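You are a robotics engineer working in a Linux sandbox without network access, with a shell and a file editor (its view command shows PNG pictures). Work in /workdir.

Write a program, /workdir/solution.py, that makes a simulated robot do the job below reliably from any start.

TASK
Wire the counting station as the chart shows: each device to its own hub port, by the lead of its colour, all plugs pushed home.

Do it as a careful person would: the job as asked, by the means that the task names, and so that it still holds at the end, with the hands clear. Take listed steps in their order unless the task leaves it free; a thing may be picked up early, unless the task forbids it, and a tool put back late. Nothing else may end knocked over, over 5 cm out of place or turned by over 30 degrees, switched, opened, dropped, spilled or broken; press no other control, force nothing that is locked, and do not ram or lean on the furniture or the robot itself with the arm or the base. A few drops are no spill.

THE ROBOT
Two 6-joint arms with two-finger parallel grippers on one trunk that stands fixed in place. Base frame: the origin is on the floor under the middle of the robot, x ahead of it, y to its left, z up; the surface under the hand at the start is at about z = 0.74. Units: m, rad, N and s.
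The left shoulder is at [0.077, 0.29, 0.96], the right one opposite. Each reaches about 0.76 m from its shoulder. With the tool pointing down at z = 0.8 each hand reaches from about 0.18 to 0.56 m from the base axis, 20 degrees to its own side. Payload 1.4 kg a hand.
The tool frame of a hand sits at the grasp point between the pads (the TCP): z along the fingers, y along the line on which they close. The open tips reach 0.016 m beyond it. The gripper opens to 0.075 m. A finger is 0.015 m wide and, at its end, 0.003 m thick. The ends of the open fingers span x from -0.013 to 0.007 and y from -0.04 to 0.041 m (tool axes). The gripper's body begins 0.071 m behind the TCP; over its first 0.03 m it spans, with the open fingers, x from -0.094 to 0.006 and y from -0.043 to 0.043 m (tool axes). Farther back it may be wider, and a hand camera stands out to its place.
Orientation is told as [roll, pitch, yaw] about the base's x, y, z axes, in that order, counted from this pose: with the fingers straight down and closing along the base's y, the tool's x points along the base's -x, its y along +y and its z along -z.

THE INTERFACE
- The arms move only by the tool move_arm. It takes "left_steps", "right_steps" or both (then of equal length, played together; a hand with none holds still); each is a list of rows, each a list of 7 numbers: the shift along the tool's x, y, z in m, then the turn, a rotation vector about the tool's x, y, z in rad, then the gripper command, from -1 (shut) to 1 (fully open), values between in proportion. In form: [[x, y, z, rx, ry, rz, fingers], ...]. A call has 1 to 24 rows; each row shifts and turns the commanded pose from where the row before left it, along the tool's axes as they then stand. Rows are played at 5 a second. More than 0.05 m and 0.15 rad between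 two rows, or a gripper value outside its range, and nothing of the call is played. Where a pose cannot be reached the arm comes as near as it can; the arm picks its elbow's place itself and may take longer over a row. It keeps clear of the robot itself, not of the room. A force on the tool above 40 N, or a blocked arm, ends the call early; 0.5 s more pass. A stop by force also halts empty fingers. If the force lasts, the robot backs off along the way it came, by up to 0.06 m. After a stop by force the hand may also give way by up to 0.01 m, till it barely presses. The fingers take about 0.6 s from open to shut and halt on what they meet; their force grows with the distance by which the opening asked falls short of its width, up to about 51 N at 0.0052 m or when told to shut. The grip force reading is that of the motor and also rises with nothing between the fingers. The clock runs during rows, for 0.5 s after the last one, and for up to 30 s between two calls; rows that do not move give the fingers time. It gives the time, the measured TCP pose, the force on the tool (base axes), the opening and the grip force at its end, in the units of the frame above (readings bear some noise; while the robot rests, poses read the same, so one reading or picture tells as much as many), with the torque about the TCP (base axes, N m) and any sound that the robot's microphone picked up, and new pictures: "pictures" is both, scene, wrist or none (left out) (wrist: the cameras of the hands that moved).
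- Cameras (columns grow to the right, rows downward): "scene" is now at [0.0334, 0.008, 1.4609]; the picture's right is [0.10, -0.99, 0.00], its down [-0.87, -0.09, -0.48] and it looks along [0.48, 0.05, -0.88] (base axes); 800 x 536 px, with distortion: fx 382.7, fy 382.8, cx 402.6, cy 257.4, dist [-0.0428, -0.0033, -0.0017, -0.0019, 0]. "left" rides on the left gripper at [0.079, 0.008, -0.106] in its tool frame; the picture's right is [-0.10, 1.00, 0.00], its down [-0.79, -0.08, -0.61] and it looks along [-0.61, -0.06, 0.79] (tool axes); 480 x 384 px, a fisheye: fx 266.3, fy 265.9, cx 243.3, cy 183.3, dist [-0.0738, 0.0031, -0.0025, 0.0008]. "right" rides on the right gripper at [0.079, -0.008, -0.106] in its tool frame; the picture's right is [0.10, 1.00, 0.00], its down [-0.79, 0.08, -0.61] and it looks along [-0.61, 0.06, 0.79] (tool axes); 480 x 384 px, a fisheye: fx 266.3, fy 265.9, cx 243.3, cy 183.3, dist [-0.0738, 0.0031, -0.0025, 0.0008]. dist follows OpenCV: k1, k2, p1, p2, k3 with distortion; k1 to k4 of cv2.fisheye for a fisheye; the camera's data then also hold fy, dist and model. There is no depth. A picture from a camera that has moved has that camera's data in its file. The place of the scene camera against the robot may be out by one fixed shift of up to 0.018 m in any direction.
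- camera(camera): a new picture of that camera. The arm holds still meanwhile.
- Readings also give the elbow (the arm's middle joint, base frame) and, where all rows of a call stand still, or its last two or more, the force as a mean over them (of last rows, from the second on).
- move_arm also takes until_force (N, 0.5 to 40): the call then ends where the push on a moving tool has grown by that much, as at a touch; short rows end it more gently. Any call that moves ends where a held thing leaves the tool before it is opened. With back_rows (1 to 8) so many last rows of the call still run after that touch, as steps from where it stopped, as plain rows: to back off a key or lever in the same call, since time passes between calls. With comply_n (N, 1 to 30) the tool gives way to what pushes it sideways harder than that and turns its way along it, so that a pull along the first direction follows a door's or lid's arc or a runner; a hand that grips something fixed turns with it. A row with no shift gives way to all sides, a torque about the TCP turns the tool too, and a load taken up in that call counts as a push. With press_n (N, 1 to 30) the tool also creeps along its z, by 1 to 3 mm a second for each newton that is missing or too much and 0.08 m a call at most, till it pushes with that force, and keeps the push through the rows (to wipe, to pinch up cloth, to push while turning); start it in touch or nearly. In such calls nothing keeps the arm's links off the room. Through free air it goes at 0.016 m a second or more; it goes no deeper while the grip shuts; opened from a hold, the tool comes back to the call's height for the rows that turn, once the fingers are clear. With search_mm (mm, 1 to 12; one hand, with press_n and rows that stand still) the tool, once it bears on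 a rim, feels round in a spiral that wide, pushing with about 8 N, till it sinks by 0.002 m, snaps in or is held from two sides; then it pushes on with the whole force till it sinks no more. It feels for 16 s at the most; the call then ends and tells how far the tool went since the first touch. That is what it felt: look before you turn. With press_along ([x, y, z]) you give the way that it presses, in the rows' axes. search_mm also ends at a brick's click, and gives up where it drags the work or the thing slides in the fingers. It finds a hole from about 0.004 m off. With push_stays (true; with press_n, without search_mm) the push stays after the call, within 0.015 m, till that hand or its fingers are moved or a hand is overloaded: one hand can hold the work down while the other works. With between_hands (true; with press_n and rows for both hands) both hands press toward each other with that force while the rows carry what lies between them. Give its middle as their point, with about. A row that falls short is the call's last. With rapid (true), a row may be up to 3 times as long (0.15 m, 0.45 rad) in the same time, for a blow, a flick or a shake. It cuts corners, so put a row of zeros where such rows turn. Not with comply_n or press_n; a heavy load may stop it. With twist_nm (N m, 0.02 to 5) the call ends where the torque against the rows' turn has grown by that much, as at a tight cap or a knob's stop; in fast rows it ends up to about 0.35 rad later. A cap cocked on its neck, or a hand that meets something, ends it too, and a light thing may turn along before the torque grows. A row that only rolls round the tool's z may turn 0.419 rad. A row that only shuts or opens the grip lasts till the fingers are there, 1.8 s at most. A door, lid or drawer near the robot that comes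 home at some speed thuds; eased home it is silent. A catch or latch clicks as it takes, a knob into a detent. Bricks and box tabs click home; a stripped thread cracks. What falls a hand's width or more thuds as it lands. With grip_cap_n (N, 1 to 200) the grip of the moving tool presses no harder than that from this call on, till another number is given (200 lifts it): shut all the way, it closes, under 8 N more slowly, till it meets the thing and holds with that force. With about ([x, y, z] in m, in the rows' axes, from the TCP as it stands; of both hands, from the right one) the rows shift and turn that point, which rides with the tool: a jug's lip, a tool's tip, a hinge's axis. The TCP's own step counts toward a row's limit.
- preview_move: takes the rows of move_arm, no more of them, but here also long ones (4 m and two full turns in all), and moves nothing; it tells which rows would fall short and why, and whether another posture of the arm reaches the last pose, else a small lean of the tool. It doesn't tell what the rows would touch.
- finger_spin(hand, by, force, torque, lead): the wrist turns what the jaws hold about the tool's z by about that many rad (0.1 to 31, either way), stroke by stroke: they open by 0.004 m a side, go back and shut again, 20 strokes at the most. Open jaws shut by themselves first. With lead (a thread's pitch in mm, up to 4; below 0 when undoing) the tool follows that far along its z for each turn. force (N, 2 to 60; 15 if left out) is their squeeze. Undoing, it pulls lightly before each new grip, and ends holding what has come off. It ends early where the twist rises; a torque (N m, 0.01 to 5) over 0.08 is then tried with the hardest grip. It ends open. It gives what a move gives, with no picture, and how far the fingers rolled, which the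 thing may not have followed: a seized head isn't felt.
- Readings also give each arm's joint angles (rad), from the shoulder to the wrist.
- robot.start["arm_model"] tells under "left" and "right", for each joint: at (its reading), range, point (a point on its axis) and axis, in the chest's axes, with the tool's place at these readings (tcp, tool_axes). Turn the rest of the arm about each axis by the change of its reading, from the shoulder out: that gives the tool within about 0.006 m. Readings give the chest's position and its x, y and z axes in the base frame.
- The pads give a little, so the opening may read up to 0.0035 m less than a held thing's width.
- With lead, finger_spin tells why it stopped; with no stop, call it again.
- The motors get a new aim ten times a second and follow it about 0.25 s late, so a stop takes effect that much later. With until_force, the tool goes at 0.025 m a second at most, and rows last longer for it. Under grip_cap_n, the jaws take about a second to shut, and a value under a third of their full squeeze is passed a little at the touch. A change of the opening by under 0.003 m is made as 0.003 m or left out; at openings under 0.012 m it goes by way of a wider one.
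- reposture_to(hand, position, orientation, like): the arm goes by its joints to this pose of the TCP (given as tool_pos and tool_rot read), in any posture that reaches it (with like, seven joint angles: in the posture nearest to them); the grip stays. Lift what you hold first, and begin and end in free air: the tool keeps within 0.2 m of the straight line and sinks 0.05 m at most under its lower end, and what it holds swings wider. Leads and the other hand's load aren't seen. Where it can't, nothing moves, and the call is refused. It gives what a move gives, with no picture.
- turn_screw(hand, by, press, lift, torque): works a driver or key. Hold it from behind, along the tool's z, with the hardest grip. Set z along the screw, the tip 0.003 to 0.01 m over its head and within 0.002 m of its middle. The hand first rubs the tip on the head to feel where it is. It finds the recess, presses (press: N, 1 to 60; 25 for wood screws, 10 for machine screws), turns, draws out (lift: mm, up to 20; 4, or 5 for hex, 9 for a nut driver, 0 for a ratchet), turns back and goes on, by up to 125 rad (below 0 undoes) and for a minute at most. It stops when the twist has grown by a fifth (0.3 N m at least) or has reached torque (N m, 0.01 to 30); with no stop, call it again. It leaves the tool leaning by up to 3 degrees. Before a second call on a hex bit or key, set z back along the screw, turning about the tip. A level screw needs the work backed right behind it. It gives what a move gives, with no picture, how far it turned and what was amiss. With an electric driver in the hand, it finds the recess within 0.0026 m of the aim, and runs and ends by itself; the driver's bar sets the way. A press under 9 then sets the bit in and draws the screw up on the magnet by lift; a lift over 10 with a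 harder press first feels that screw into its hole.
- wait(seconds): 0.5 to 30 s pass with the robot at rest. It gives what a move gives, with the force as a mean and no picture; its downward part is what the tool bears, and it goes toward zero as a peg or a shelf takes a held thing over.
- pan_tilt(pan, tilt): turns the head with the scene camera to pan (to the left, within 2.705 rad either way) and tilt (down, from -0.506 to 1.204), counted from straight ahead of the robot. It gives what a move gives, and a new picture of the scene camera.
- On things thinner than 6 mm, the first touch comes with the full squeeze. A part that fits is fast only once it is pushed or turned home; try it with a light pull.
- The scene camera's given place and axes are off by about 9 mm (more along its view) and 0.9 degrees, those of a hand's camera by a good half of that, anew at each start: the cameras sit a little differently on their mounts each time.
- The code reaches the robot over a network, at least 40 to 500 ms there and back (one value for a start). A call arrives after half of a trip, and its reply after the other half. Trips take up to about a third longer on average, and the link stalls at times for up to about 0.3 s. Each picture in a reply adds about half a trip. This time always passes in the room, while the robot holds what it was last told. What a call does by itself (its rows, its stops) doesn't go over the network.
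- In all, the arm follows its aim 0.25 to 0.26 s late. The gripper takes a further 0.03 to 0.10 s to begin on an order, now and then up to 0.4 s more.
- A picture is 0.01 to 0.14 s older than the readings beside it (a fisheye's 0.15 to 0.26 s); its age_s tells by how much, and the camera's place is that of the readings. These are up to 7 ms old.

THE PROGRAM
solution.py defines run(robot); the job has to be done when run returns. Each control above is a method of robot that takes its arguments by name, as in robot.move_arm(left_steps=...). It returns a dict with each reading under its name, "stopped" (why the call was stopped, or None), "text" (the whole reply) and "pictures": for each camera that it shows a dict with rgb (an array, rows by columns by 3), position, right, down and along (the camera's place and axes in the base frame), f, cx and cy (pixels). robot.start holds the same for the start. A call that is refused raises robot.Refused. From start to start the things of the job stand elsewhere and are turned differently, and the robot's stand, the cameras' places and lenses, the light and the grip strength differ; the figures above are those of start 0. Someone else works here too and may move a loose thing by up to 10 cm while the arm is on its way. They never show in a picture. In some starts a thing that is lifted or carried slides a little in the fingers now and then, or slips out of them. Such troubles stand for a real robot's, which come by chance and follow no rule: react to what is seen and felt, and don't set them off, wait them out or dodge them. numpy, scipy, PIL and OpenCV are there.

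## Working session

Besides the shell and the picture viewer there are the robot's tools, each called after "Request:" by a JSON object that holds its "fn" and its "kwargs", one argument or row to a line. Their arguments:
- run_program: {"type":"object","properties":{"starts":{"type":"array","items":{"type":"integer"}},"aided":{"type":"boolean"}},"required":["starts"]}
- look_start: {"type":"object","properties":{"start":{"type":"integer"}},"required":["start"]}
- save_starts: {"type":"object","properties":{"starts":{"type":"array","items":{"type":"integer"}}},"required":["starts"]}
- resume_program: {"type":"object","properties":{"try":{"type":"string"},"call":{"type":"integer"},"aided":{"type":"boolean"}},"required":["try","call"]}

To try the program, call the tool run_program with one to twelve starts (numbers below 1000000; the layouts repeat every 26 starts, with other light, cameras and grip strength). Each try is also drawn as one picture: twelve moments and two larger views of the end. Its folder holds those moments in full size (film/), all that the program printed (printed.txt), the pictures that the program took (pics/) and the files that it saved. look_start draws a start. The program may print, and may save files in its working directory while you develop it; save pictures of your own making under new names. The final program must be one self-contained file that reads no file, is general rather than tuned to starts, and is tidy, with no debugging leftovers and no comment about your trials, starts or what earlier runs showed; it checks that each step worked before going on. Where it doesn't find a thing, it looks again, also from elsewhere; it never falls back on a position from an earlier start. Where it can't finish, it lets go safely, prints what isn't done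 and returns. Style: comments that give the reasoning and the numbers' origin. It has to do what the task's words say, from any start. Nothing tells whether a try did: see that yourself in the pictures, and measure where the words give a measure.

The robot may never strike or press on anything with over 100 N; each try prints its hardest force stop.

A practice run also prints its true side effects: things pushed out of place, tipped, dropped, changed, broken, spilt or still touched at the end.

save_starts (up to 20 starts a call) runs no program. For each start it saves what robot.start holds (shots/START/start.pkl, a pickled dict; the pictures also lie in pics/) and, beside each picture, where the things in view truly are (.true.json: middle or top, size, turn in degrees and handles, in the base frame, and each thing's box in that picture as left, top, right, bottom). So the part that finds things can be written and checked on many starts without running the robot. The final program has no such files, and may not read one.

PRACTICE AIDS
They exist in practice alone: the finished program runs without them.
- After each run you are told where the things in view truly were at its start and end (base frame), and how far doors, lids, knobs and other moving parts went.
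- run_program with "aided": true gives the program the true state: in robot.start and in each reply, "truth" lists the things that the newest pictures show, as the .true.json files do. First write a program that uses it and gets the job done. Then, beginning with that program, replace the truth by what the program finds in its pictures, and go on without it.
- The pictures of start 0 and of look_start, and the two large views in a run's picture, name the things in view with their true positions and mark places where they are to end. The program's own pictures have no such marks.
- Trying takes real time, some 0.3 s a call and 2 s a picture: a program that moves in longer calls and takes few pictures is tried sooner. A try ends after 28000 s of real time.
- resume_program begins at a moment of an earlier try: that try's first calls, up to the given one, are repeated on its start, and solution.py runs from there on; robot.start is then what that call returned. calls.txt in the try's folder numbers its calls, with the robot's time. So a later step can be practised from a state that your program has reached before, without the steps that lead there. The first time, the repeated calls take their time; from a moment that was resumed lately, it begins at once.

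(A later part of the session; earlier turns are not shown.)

Request:
{"fn": "run_program", "kwargs": {
  "starts": [201,202,203,204,205,206,207,208,209,210,211,212]
}}

```text
start 201: the program ran to its end; ended at 958 s after 409 calls; force stops 0; side effects: none; picture: runs/057_start201/film.png
truly, at the start (base frame, m): green lead middle [0.535, 0.474, 0.742]; green flat plug middle [0.427, 0.385, 0.745], turned 120.0 degrees; green barrel plug middle [0.403, 0.426, 0.745], turned 120.0 degrees; blue lead middle [0.428, -0.253, 0.742]; blue flat plug middle [0.38, -0.175, 0.745], turned 23.0 degrees; blue jack plug middle [0.423, -0.153, 0.745], turned 23.0 degrees; red lead middle [0.38, 0.229, 0.742]; red flat plug middle [0.397, 0.139, 0.745], turned 175.0 degrees; red square plug middle [0.349, 0.141, 0.746], turned 175.0 degrees; yellow lead middle [0.526, -0.371, 0.742]; yellow flat plug middle [0.401, -0.389, 0.745], turned 101.0 degrees; yellow slim plug middle [0.394, -0.342, 0.744], turned 100.0 degrees
truly, at the end (base frame, m): green lead middle [0.352, 0.179, 0.757]; green flat plug middle [0.446, 0.032, 0.775], turned -90.0 degrees; green barrel plug middle [0.445, 0.325, 0.775], turned -90.0 degrees; blue lead middle [0.372, 0.132, 0.76]; blue flat plug middle [0.446, 0.076, 0.775], turned -90.0 degrees; blue jack plug middle [0.448, 0.19, 0.776], turned -90.0 degrees; red lead middle [0.361, -0.106, 0.76]; red flat plug middle [0.446, -0.056, 0.775], turned -90.0 degrees; red square plug middle [0.448, -0.155, 0.776], turned -90.0 degrees; yellow lead middle [0.336, -0.139, 0.756]; yellow flat plug middle [0.446, -0.012, 0.776], turned -90.0 degrees; yellow slim plug middle [0.445, -0.28, 0.776], turned -90.0 degrees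; blank block middle [0.378, -0.591, 0.75], turned -13.0 degrees; letter f block middle [0.376, -0.649, 0.752], turned -78.0 degrees; figure five block middle [0.436, -0.591, 0.752], turned -84.0 degrees; letter r block middle [0.439, -0.644, 0.752], turned -76.0 degrees
All eight plugs are home.

start 202: the program ran to its end; ended at 691 s after 349 calls; force stops 0; side effects: none; picture: runs/057_start202/film.png
truly, at the start (base frame, m): green lead middle [0.482, 0.441, 0.742]; green flat plug middle [0.344, 0.421, 0.745], turned 88.0 degrees; green barrel plug middle [0.345, 0.469, 0.745], turned 88.0 degrees; blue lead middle [0.313, -0.155, 0.742]; blue flat plug middle [0.337, -0.063, 0.745], turned -29.0 degrees; blue jack plug middle [0.38, -0.084, 0.745], turned -29.0 degrees; red lead middle [0.37, 0.108, 0.742]; red flat plug middle [0.383, 0.017, 0.745], turned 172.0 degrees; red square plug middle [0.335, 0.022, 0.746], turned 172.0 degrees; yellow lead middle [0.52, -0.4, 0.742]; yellow flat plug middle [0.414, -0.473, 0.745], turned 122.0 degrees; yellow slim plug middle [0.389, -0.432, 0.744], turned 122.0 degrees
truly, at the end (base frame, m): green lead middle [0.353, 0.179, 0.757]; green flat plug middle [0.446, 0.032, 0.776], turned -90.0 degrees; green barrel plug middle [0.446, 0.325, 0.776], turned -90.0 degrees; blue lead middle [0.37, 0.134, 0.76]; blue flat plug middle [0.446, 0.076, 0.775], turned -91.0 degrees; blue jack plug middle [0.448, 0.19, 0.776], turned -90.0 degrees; red lead middle [0.361, -0.106, 0.759]; red flat plug middle [0.446, -0.056, 0.775], turned -90.0 degrees; red square plug middle [0.448, -0.155, 0.776], turned -90.0 degrees; yellow lead middle [0.335, -0.142, 0.756]; yellow flat plug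 middle [0.446, -0.012, 0.776], turned -90.0 degrees; yellow slim plug middle [0.445, -0.28, 0.776], turned -90.0 degrees; blank block middle [0.378, -0.591, 0.75], turned -13.0 degrees; letter f block middle [0.376, -0.649, 0.752], turned -78.0 degrees; figure five block middle [0.436, -0.591, 0.752], turned -84.0 degrees; letter r block middle [0.439, -0.644, 0.752], turned -76.0 degrees
Setback: from close by, the plugs do not lie side by side
All eight plugs are home.

start 203: the program ran to its end; ended at 793 s after 410 calls; force stops 0; side effects: none; picture: runs/057_start203/film.png
truly, at the start (base frame, m): green lead middle [0.526, 0.426, 0.742]; green flat plug middle [0.395, 0.371, 0.745], turned 97.0 degrees; green barrel plug middle [0.39, 0.418, 0.745], turned 96.0 degrees; blue lead middle [0.37, -0.189, 0.742]; blue flat plug middle [0.312, -0.113, 0.745], turned 23.0 degrees; blue jack plug middle [0.356, -0.092, 0.745], turned 23.0 degrees; red lead middle [0.353, 0.108, 0.742]; red flat plug middle [0.353, 0.016, 0.745], turned 165.0 degrees; red square plug middle [0.306, 0.027, 0.746], turned 165.0 degrees; yellow lead middle [0.442, -0.365, 0.742]; yellow flat plug middle [0.326, -0.408, 0.745], turned 116.0 degrees; yellow slim plug middle [0.306, -0.364, 0.744], turned 116.0 degrees
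truly, at the end (base frame, m): green lead middle [0.353, 0.179, 0.757]; green flat plug middle [0.446, 0.032, 0.776], turned -90.0 degrees; green barrel plug middle [0.446, 0.325, 0.775], turned -90.0 degrees; blue lead middle [0.37, 0.134, 0.76]; blue flat plug middle [0.446, 0.076, 0.776], turned -90.0 degrees; blue jack plug middle [0.448, 0.19, 0.776], turned -90.0 degrees; red lead middle [0.361, -0.105, 0.76]; red flat plug middle [0.446, -0.056, 0.776], turned -90.0 degrees; red square plug middle [0.448, -0.155, 0.775], turned -90.0 degrees; yellow lead middle [0.335, -0.139, 0.756]; yellow flat plug middle [0.446, -0.012, 0.775], turned -90.0 degrees; yellow slim plug middle [0.445, -0.28, 0.776], turned -90.0 degrees; blank block middle [0.378, -0.591, 0.75], turned -13.0 degrees; letter f block middle [0.376, -0.649, 0.752], turned -78.0 degrees; figure five block middle [0.436, -0.591, 0.752], turned -84.0 degrees; letter r block middle [0.439, -0.644, 0.752], turned -76.0 degrees
All eight plugs are home.

start 204: the program ran to its end; ended at 727 s after 379 calls; force stops 0; side effects: none; picture: runs/057_start204/film.png
truly, at the start (base frame, m): green lead middle [0.627, 0.523, 0.742]; green flat plug middle [0.508, 0.449, 0.745], turned 112.0 degrees; green barrel plug middle [0.49, 0.494, 0.745], turned 112.0 degrees; blue lead middle [0.367, -0.113, 0.742]; blue flat plug middle [0.322, -0.029, 0.745], turned 14.0 degrees; blue jack plug middle [0.368, -0.015, 0.745], turned 14.0 degrees; red lead middle [0.326, 0.181, 0.742]; red flat plug middle [0.359, 0.095, 0.745], turned -174.0 degrees; red square plug middle [0.311, 0.088, 0.746], turned -174.0 degrees; yellow lead middle [0.427, -0.329, 0.742]; yellow flat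 plug middle [0.317, -0.302, 0.745], turned 95.0 degrees; yellow slim plug middle [0.314, -0.254, 0.744], turned 95.0 degrees
truly, at the end (base frame, m): green lead middle [0.352, 0.179, 0.758]; green flat plug middle [0.446, 0.032, 0.776], turned -90.0 degrees; green barrel plug middle [0.446, 0.325, 0.776], turned -90.0 degrees; blue lead middle [0.37, 0.134, 0.76]; blue flat plug middle [0.446, 0.076, 0.776], turned -90.0 degrees; blue jack plug middle [0.448, 0.19, 0.776], turned -90.0 degrees; red lead middle [0.361, -0.105, 0.759]; red flat plug middle [0.446, -0.056, 0.776], turned -90.0 degrees; red square plug middle [0.448, -0.155, 0.775], turned -90.0 degrees; yellow lead middle [0.339, -0.135, 0.756]; yellow flat plug middle [0.446, -0.012, 0.775], turned -90.0 degrees; yellow slim plug middle [0.445, -0.28, 0.776], turned -91.0 degrees; blank block middle [0.378, -0.591, 0.75], turned -13.0 degrees; letter f block middle [0.376, -0.649, 0.752], turned -78.0 degrees; figure five block middle [0.436, -0.591, 0.752], turned -84.0 degrees; letter r block middle [0.439, -0.644, 0.752], turned -76.0 degrees
All eight plugs are home.

start 205: the program ran to its end; ended at 832 s after 391 calls; force stops 0; side effects: none; picture: runs/057_start205/film.png
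truly, at the start (base frame, m): green lead middle [0.529, 0.42, 0.742]; green flat plug middle [0.419, 0.338, 0.745], turned 85.0 degrees; green barrel plug middle [0.423, 0.386, 0.745], turned 85.0 degrees; blue lead middle [0.397, -0.09, 0.742]; blue flat plug middle [0.366, 0.0, 0.745], turned 5.0 degrees; blue jack plug middle [0.414, 0.007, 0.745], turned 5.0 degrees; red lead middle [0.391, 0.185, 0.742]; red flat plug middle [0.417, 0.097, 0.745], turned -179.0 degrees; red square plug middle [0.369, 0.094, 0.746], turned -179.0 degrees; yellow lead middle [0.601, -0.395, 0.742]; yellow flat plug middle [0.472, -0.428, 0.745], turned 94.0 degrees; yellow slim plug middle [0.47, -0.38, 0.744], turned 94.0 degrees; wiring chart middle [0.696, 0.086, 0.873], turned -101.0 degrees
truly, at the end (base frame, m): green lead middle [0.361, 0.16, 0.758]; green flat plug middle [0.446, 0.032, 0.776], turned -90.0 degrees; green barrel plug middle [0.446, 0.325, 0.775], turned -90.0 degrees; blue lead middle [0.37, 0.135, 0.762]; blue flat plug middle [0.446, 0.076, 0.776], turned -90.0 degrees; blue jack plug middle [0.448, 0.19, 0.776], turned -90.0 degrees; red lead middle [0.361, -0.105, 0.758]; red flat plug middle [0.446, -0.056, 0.775], turned -90.0 degrees; red square plug middle [0.448, -0.155, 0.775], turned -90.0 degrees; yellow lead middle [0.335, -0.146, 0.756]; yellow flat plug middle [0.446, -0.012, 0.775], turned -90.0 degrees; yellow slim plug middle [0.445, -0.28, 0.776], turned -90.0 degrees; blank block middle [0.378, -0.591, 0.75], turned -13.0 degrees; letter f block middle [0.376, -0.649, 0.752], turned -78.0 degrees; figure five block middle [0.436, -0.591, 0.752], turned -84.0 degrees; letter r block middle [0.439, -0.644, 0.752], turned -76.0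 degrees
All eight plugs are home.

start 206: the program ran to its end; ended at 799 s after 397 calls; force stops 0; side effects: none; picture: runs/057_start206/film.png
truly, at the start (base frame, m): green lead middle [0.47, 0.499, 0.742]; green flat plug middle [0.339, 0.45, 0.745], turned 101.0 degrees; green barrel plug middle [0.33, 0.497, 0.745], turned 101.0 degrees; blue lead middle [0.341, -0.109, 0.742]; blue flat plug middle [0.298, -0.024, 0.745], turned 13.0 degrees; blue jack plug middle [0.345, -0.011, 0.745], turned 13.0 degrees; red lead middle [0.424, 0.178, 0.742]; red flat plug middle [0.416, 0.086, 0.745], turned 157.0 degrees; red square plug middle [0.371, 0.102, 0.746], turned 157.0 degrees; yellow lead middle [0.54, -0.467, 0.742]; yellow flat plug middle [0.408, -0.483, 0.745], turned 87.0 degrees; yellow slim plug middle [0.412, -0.436, 0.744], turned 87.0 degrees
truly, at the end (base frame, m): green lead middle [0.352, 0.179, 0.757]; green flat plug middle [0.446, 0.032, 0.775], turned -90.0 degrees; green barrel plug middle [0.446, 0.325, 0.775], turned -90.0 degrees; blue lead middle [0.37, 0.134, 0.76]; blue flat plug middle [0.446, 0.076, 0.776], turned -90.0 degrees; blue jack plug middle [0.448, 0.19, 0.776], turned -90.0 degrees; red lead middle [0.361, -0.108, 0.76]; red flat plug middle [0.446, -0.056, 0.776], turned -90.0 degrees; red square plug middle [0.448, -0.155, 0.776], turned -90.0 degrees; yellow lead middle [0.335, -0.146, 0.756]; yellow flat plug middle [0.446, -0.012, 0.775], turned -90.0 degrees; yellow slim plug middle [0.445, -0.28, 0.776], turned -90.0 degrees; blank block middle [0.378, -0.591, 0.75], turned -13.0 degrees; letter f block middle [0.376, -0.649, 0.752], turned -78.0 degrees; figure five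 block middle [0.436, -0.591, 0.752], turned -84.0 degrees; letter r block middle [0.439, -0.644, 0.752], turned -76.0 degrees
All eight plugs are home.

start 207: the program ran to its end; ended at 802 s after 357 calls; force stops 0; side effects: none; picture: runs/057_start207/film.png
truly, at the start (base frame, m): green lead middle [0.453, 0.39, 0.742]; green flat plug middle [0.319, 0.34, 0.745], turned 80.0 degrees; green barrel plug middle [0.328, 0.388, 0.745], turned 80.0 degrees; blue lead middle [0.383, -0.239, 0.742]; blue flat plug middle [0.335, -0.157, 0.745], turned 16.0 degrees; blue jack plug middle [0.38, -0.141, 0.745], turned 16.0 degrees; red lead middle [0.388, 0.069, 0.742]; red flat plug middle [0.389, -0.023, 0.745], turned 165.0 degrees; red square plug middle [0.342, -0.012, 0.746], turned 165.0 degrees; yellow lead middle [0.463, -0.346, 0.744]; yellow flat plug middle [0.349, -0.34, 0.745], turned 104.0 degrees; yellow slim plug middle [0.338, -0.293, 0.744], turned 104.0 degrees
truly, at the end (base frame, m): green lead middle [0.355, 0.18, 0.758]; green flat plug middle [0.446, 0.032, 0.775], turned -90.0 degrees; green barrel plug middle [0.446, 0.325, 0.776], turned -90.0 degrees; blue lead middle [0.37, 0.134, 0.759]; blue flat plug middle [0.446, 0.076, 0.776], turned -91.0 degrees; blue jack plug middle [0.448, 0.19, 0.776], turned -90.0 degrees; red lead middle [0.361, -0.105, 0.76]; red flat plug middle [0.446, -0.056, 0.776], turned -90.0 degrees; red square plug middle [0.448, -0.155, 0.776], turned -90.0 degrees; yellow lead middle [0.34, -0.133, 0.758]; yellow flat plug middle [0.446, -0.012, 0.775], turned -90.0 degrees; yellow slim plug middle [0.445, -0.28, 0.776], turned -90.0 degrees; blank block middle [0.378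, -0.591, 0.75], turned -13.0 degrees; letter f block middle [0.376, -0.649, 0.752], turned -78.0 degrees; figure five block middle [0.436, -0.591, 0.752], turned -84.0 degrees; letter r block middle [0.439, -0.644, 0.752], turned -76.0 degrees
All eight plugs are home.

start 208: the program ran to its end; ended at 779 s after 378 calls; force stops 0; side effects: none; picture: runs/057_start208/film.png
truly, at the start (base frame, m): green lead middle [0.471, 0.413, 0.744]; green flat plug middle [0.395, 0.313, 0.745], turned 71.0 degrees; green barrel plug middle [0.41, 0.359, 0.745], turned 71.0 degrees; blue lead middle [0.368, -0.11, 0.742]; blue flat plug middle [0.345, -0.018, 0.745], turned 0.0 degrees; blue jack plug middle [0.393, -0.015, 0.745], turned 0.0 degrees; red lead middle [0.401, 0.227, 0.742]; red flat plug middle [0.394, 0.135, 0.745], turned 160.0 degrees; red square plug middle [0.348, 0.15, 0.746], turned 160.0 degrees; yellow lead middle [0.468, -0.372, 0.742]; yellow flat plug middle [0.335, -0.363, 0.745], turned 76.0 degrees; yellow slim plug middle [0.348, -0.317, 0.744], turned 76.0 degrees; wiring chart middle [0.698, 0.005, 0.873], turned -100.0 degrees
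truly, at the end (base frame, m): green lead middle [0.411, 0.157, 0.759]; green flat plug middle [0.446, 0.032, 0.776], turned -90.0 degrees; green barrel plug middle [0.445, 0.325, 0.775], turned -90.0 degrees; blue lead middle [0.374, 0.126, 0.759]; blue flat plug middle [0.446, 0.076, 0.776], turned -90.0 degrees; blue jack plug middle [0.448, 0.19, 0.776], turned -90.0 degrees; red lead middle [0.361, -0.105, 0.76]; red flat plug middle [0.446, -0.056, 0.776], turned -90.0 degrees; red square plug middle [0.448, -0.155, 0.775], turned -90.0 degrees; yellow lead middle [0.335, -0.146, 0.756]; yellow flat plug middle [0.446, -0.012, 0.775], turned -90.0 degrees; yellow slim plug middle [0.445, -0.28, 0.776], turned -90.0 degrees; blank block middle [0.378, -0.591, 0.75], turned -13.0 degrees; letter f block middle [0.376, -0.649, 0.752], turned -78.0 degrees; figure five block middle [0.436, -0.591, 0.752], turned -84.0 degrees; letter r block middle [0.439, -0.644, 0.752], turned -76.0 degrees
All eight plugs are home.

start 209: the program ran to its end; ended at 841 s after 400 calls; force stops 1, the hardest at 40 N; side effects: none; picture: runs/057_start209/film.png
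truly, at the start (base frame, m): green lead middle [0.523, 0.374, 0.742]; green flat plug middle [0.384, 0.393, 0.745], turned 72.0 degrees; green barrel plug middle [0.399, 0.439, 0.745], turned 72.0 degrees; blue lead middle [0.329, -0.183, 0.742]; blue flat plug middle [0.299, -0.093, 0.745], turned 4.0 degrees; blue jack plug middle [0.346, -0.087, 0.745], turned 4.0 degrees; red lead middle [0.375, 0.154, 0.742]; red flat plug middle [0.342, 0.068, 0.745], turned 144.0 degrees; red square plug middle [0.302, 0.094, 0.746], turned 144.0 degrees; yellow lead middle [0.5, -0.469, 0.742]; yellow flat plug middle [0.37, -0.5, 0.745], turned 93.0 degrees; yellow slim plug middle [0.369, -0.452, 0.744], turned 93.0 degrees
truly, at the end (base frame, m): green lead middle [0.353, 0.129, 0.757]; green flat plug middle [0.446, -0.018, 0.776], turned -90.0 degrees; green barrel plug middle [0.446, 0.275, 0.775], turned -90.0 degrees; blue lead middle [0.37, 0.084, 0.76]; blue flat plug middle [0.446, 0.026, 0.776], turned -90.0 degrees; blue jack plug middle [0.448, 0.14, 0.776], turned -90.0 degrees; red lead middle [0.361, -0.155, 0.76]; red flat plug middle [0.446, -0.106, 0.776], turned -90.0 degrees; red square plug middle [0.448, -0.205, 0.776], turned -90.0 degrees; yellow lead middle [0.335, -0.196, 0.756]; yellow flat plug middle [0.446, -0.062, 0.775], turned -90.0 degrees; yellow slim plug middle [0.445, -0.33, 0.776], turned -90.0 degrees; blank block middle [0.378, -0.641, 0.75], turned -13.0 degrees; figure five block middle [0.436, -0.641, 0.752], turned -84.0 degrees; letter f block middle [0.376, -0.699, 0.752], turned -78.0 degrees; letter r block middle [0.439, -0.694, 0.752], turned -76.0 degrees
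All eight plugs are home.

start 210: the program ran to its end; ended at 784 s after 404 calls; force stops 1, the hardest at 40 N; side effects: none; picture: runs/057_start210/film.png
truly, at the start (base frame, m): green lead middle [0.492, 0.402, 0.742]; green flat plug middle [0.383, 0.317, 0.745], turned 80.0 degrees; green barrel plug middle [0.391, 0.364, 0.745], turned 80.0 degrees; blue lead middle [0.373, -0.084, 0.742]; blue flat plug middle [0.307, -0.016, 0.745], turned 29.0 degrees; blue jack plug middle [0.348, 0.01, 0.745], turned 29.0 degrees; red lead middle [0.379, 0.167, 0.742]; red flat plug middle [0.349, 0.081, 0.745], turned 145.0 degrees; red square plug middle [0.308, 0.107, 0.746], turned 145.0 degrees; yellow lead middle [0.463, -0.378, 0.742]; yellow flat plug middle [0.354, -0.44, 0.745], turned 123.0 degrees; yellow slim plug middle [0.329, -0.399, 0.744], turned 123.0 degrees; wiring chart middle [0.71, 0.078, 0.873], turned -107.0 degrees
truly, at the end (base frame, m): green lead middle [0.361, 0.173, 0.76]; green flat plug middle [0.446, 0.032, 0.776], turned -90.0 degrees; green barrel plug middle [0.446, 0.325, 0.775], turned -90.0 degrees; blue lead middle [0.37, 0.134, 0.76]; blue flat plug middle [0.446, 0.076, 0.776], turned -90.0 degrees; blue jack plug middle [0.448, 0.19, 0.776], turned -90.0 degrees; red lead middle [0.36, -0.106, 0.76]; red flat plug middle [0.446, -0.056, 0.776], turned -90.0 degrees; red square plug middle [0.448, -0.155, 0.776], turned -90.0 degrees; yellow lead middle [0.335, -0.14, 0.757]; yellow flat plug middle [0.446, -0.012, 0.775], turned -90.0 degrees; yellow slim plug middle [0.445, -0.28, 0.776], turned -91.0 degrees; blank block middle [0.378, -0.591, 0.75], turned -13.0 degrees; letter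 f block middle [0.376, -0.649, 0.752], turned -78.0 degrees; figure five block middle [0.436, -0.591, 0.752], turned -84.0 degrees; figure seven block middle [0.374, -0.707, 0.752], turned -87.0 degrees
All eight plugs are home.

start 211: the program ran to its end; ended at 808 s after 370 calls; force stops 1, the hardest at 40 N; side effects: none; picture: runs/057_start211/film.png
truly, at the start (base frame, m): green lead middle [0.515, 0.461, 0.742]; green flat plug middle [0.387, 0.405, 0.745], turned 104.0 degrees; green barrel plug middle [0.376, 0.452, 0.745], turned 104.0 degrees; blue lead middle [0.372, -0.198, 0.742]; blue flat plug middle [0.365, -0.103, 0.745], turned -10.0 degrees; blue jack plug middle [0.413, -0.11, 0.745], turned -10.0 degrees; red lead middle [0.398, 0.213, 0.742]; red flat plug middle [0.415, 0.123, 0.745], turned 176.0 degrees; red square plug middle [0.367, 0.125, 0.746], turned 176.0 degrees; yellow lead middle [0.55, -0.385, 0.742]; yellow flat plug middle [0.436, -0.454, 0.745], turned 111.0 degrees; yellow slim plug middle [0.42, -0.409, 0.744], turned 111.0 degrees
truly, at the end (base frame, m): green lead middle [0.352, 0.179, 0.756]; green flat plug middle [0.446, 0.032, 0.776], turned -90.0 degrees; green barrel plug middle [0.445, 0.325, 0.775], turned -90.0 degrees; blue lead middle [0.37, 0.134, 0.76]; blue flat plug middle [0.446, 0.076, 0.776], turned -90.0 degrees; blue jack plug middle [0.448, 0.19, 0.776], turned -90.0 degrees; red lead middle [0.361, -0.105, 0.759]; red flat plug middle [0.446, -0.056, 0.776], turned -90.0 degrees; red square plug middle [0.448, -0.155, 0.775], turned -90.0 degrees; yellow lead middle [0.335, -0.146, 0.756]; yellow flat plug middle [0.446, -0.012, 0.775], turned -90.0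 degrees; yellow slim plug middle [0.445, -0.28, 0.776], turned -90.0 degrees; blank block middle [0.378, -0.591, 0.75], turned -13.0 degrees; letter f block middle [0.376, -0.649, 0.752], turned -78.0 degrees; figure five block middle [0.436, -0.591, 0.752], turned -84.0 degrees; letter r block middle [0.439, -0.644, 0.752], turned -76.0 degrees
All eight plugs are home.

start 212: the program ran to its end; ended at 863 s after 376 calls; force stops 0; side effects: none; picture: runs/057_start212/film.png
truly, at the start (base frame, m): green lead middle [0.548, 0.398, 0.742]; green flat plug middle [0.405, 0.407, 0.745], turned 59.0 degrees; green barrel plug middle [0.429, 0.449, 0.745], turned 59.0 degrees; blue lead middle [0.424, -0.251, 0.742]; blue flat plug middle [0.376, -0.169, 0.745], turned 16.0 degrees; blue jack plug middle [0.421, -0.153, 0.745], turned 16.0 degrees; red lead middle [0.318, 0.162, 0.742]; red flat plug middle [0.349, 0.075, 0.745], turned -176.0 degrees; red square plug middle [0.301, 0.069, 0.746], turned -176.0 degrees; yellow lead middle [0.445, -0.327, 0.745]; yellow flat plug middle [0.374, -0.299, 0.745], turned 128.0 degrees; yellow slim plug middle [0.346, -0.261, 0.744], turned 128.0 degrees
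truly, at the end (base frame, m): green lead middle [0.354, 0.181, 0.757]; green flat plug middle [0.446, 0.032, 0.776], turned -90.0 degrees; green barrel plug middle [0.446, 0.325, 0.775], turned -90.0 degrees; blue lead middle [0.371, 0.134, 0.76]; blue flat plug middle [0.446, 0.076, 0.776], turned -90.0 degrees; blue jack plug middle [0.448, 0.19, 0.776], turned -90.0 degrees; red lead middle [0.361, -0.106, 0.76]; red flat plug middle [0.446, -0.056, 0.776], turned -90.0 degrees; red square plug middle [0.448, -0.155, 0.776], turned -89.0 degrees; yellow lead middle [0.346, -0.126, 0.759]; yellow flat plug middle [0.446, -0.012, 0.776], turned -90.0 degrees; yellow slim plug middle [0.445, -0.28, 0.775], turned -90.0 degrees; blank block middle [0.378, -0.591, 0.75], turned -13.0 degrees; letter f block middle [0.376, -0.649, 0.752], turned -78.0 degrees; figure five block middle [0.436, -0.591, 0.752], turned -84.0 degrees; letter r block middle [0.439, -0.644, 0.752], turned -76.0 degrees
All eight plugs are home.
```

View /workdir/runs/057_start208/film.png

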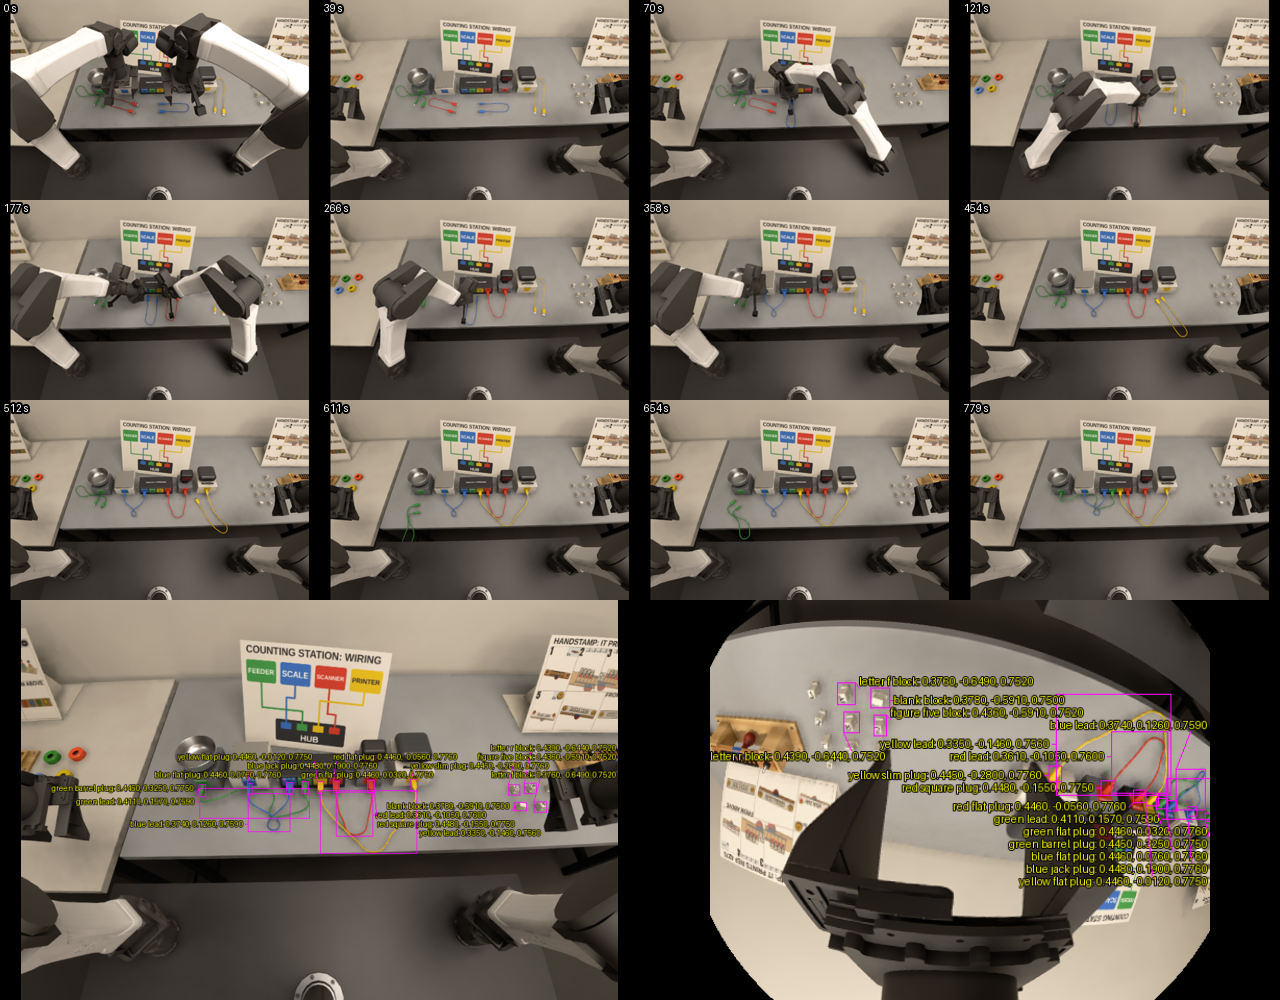

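```bash
cd /workdir; for s in 209 210 211; do echo == $s; grep -n -i "force\|stop" runs/057_start$s/calls.txt | cut -c1-260 | head -8; done; ls runs/057_start208 runs/057_start208/film
```

```text
== 209
== 210
== 211
runs/057_start208:
calls.txt
film
film.png
pics
printed.txt
solution.py

runs/057_start208/film:
00_0s.png
01_39s.png
02_70s.png
03_121s.png
04_177s.png
05_266s.png
06_358s.png
07_454s.png
08_512s.png
09_611s.png
10_654s.png
11_779s.png
```

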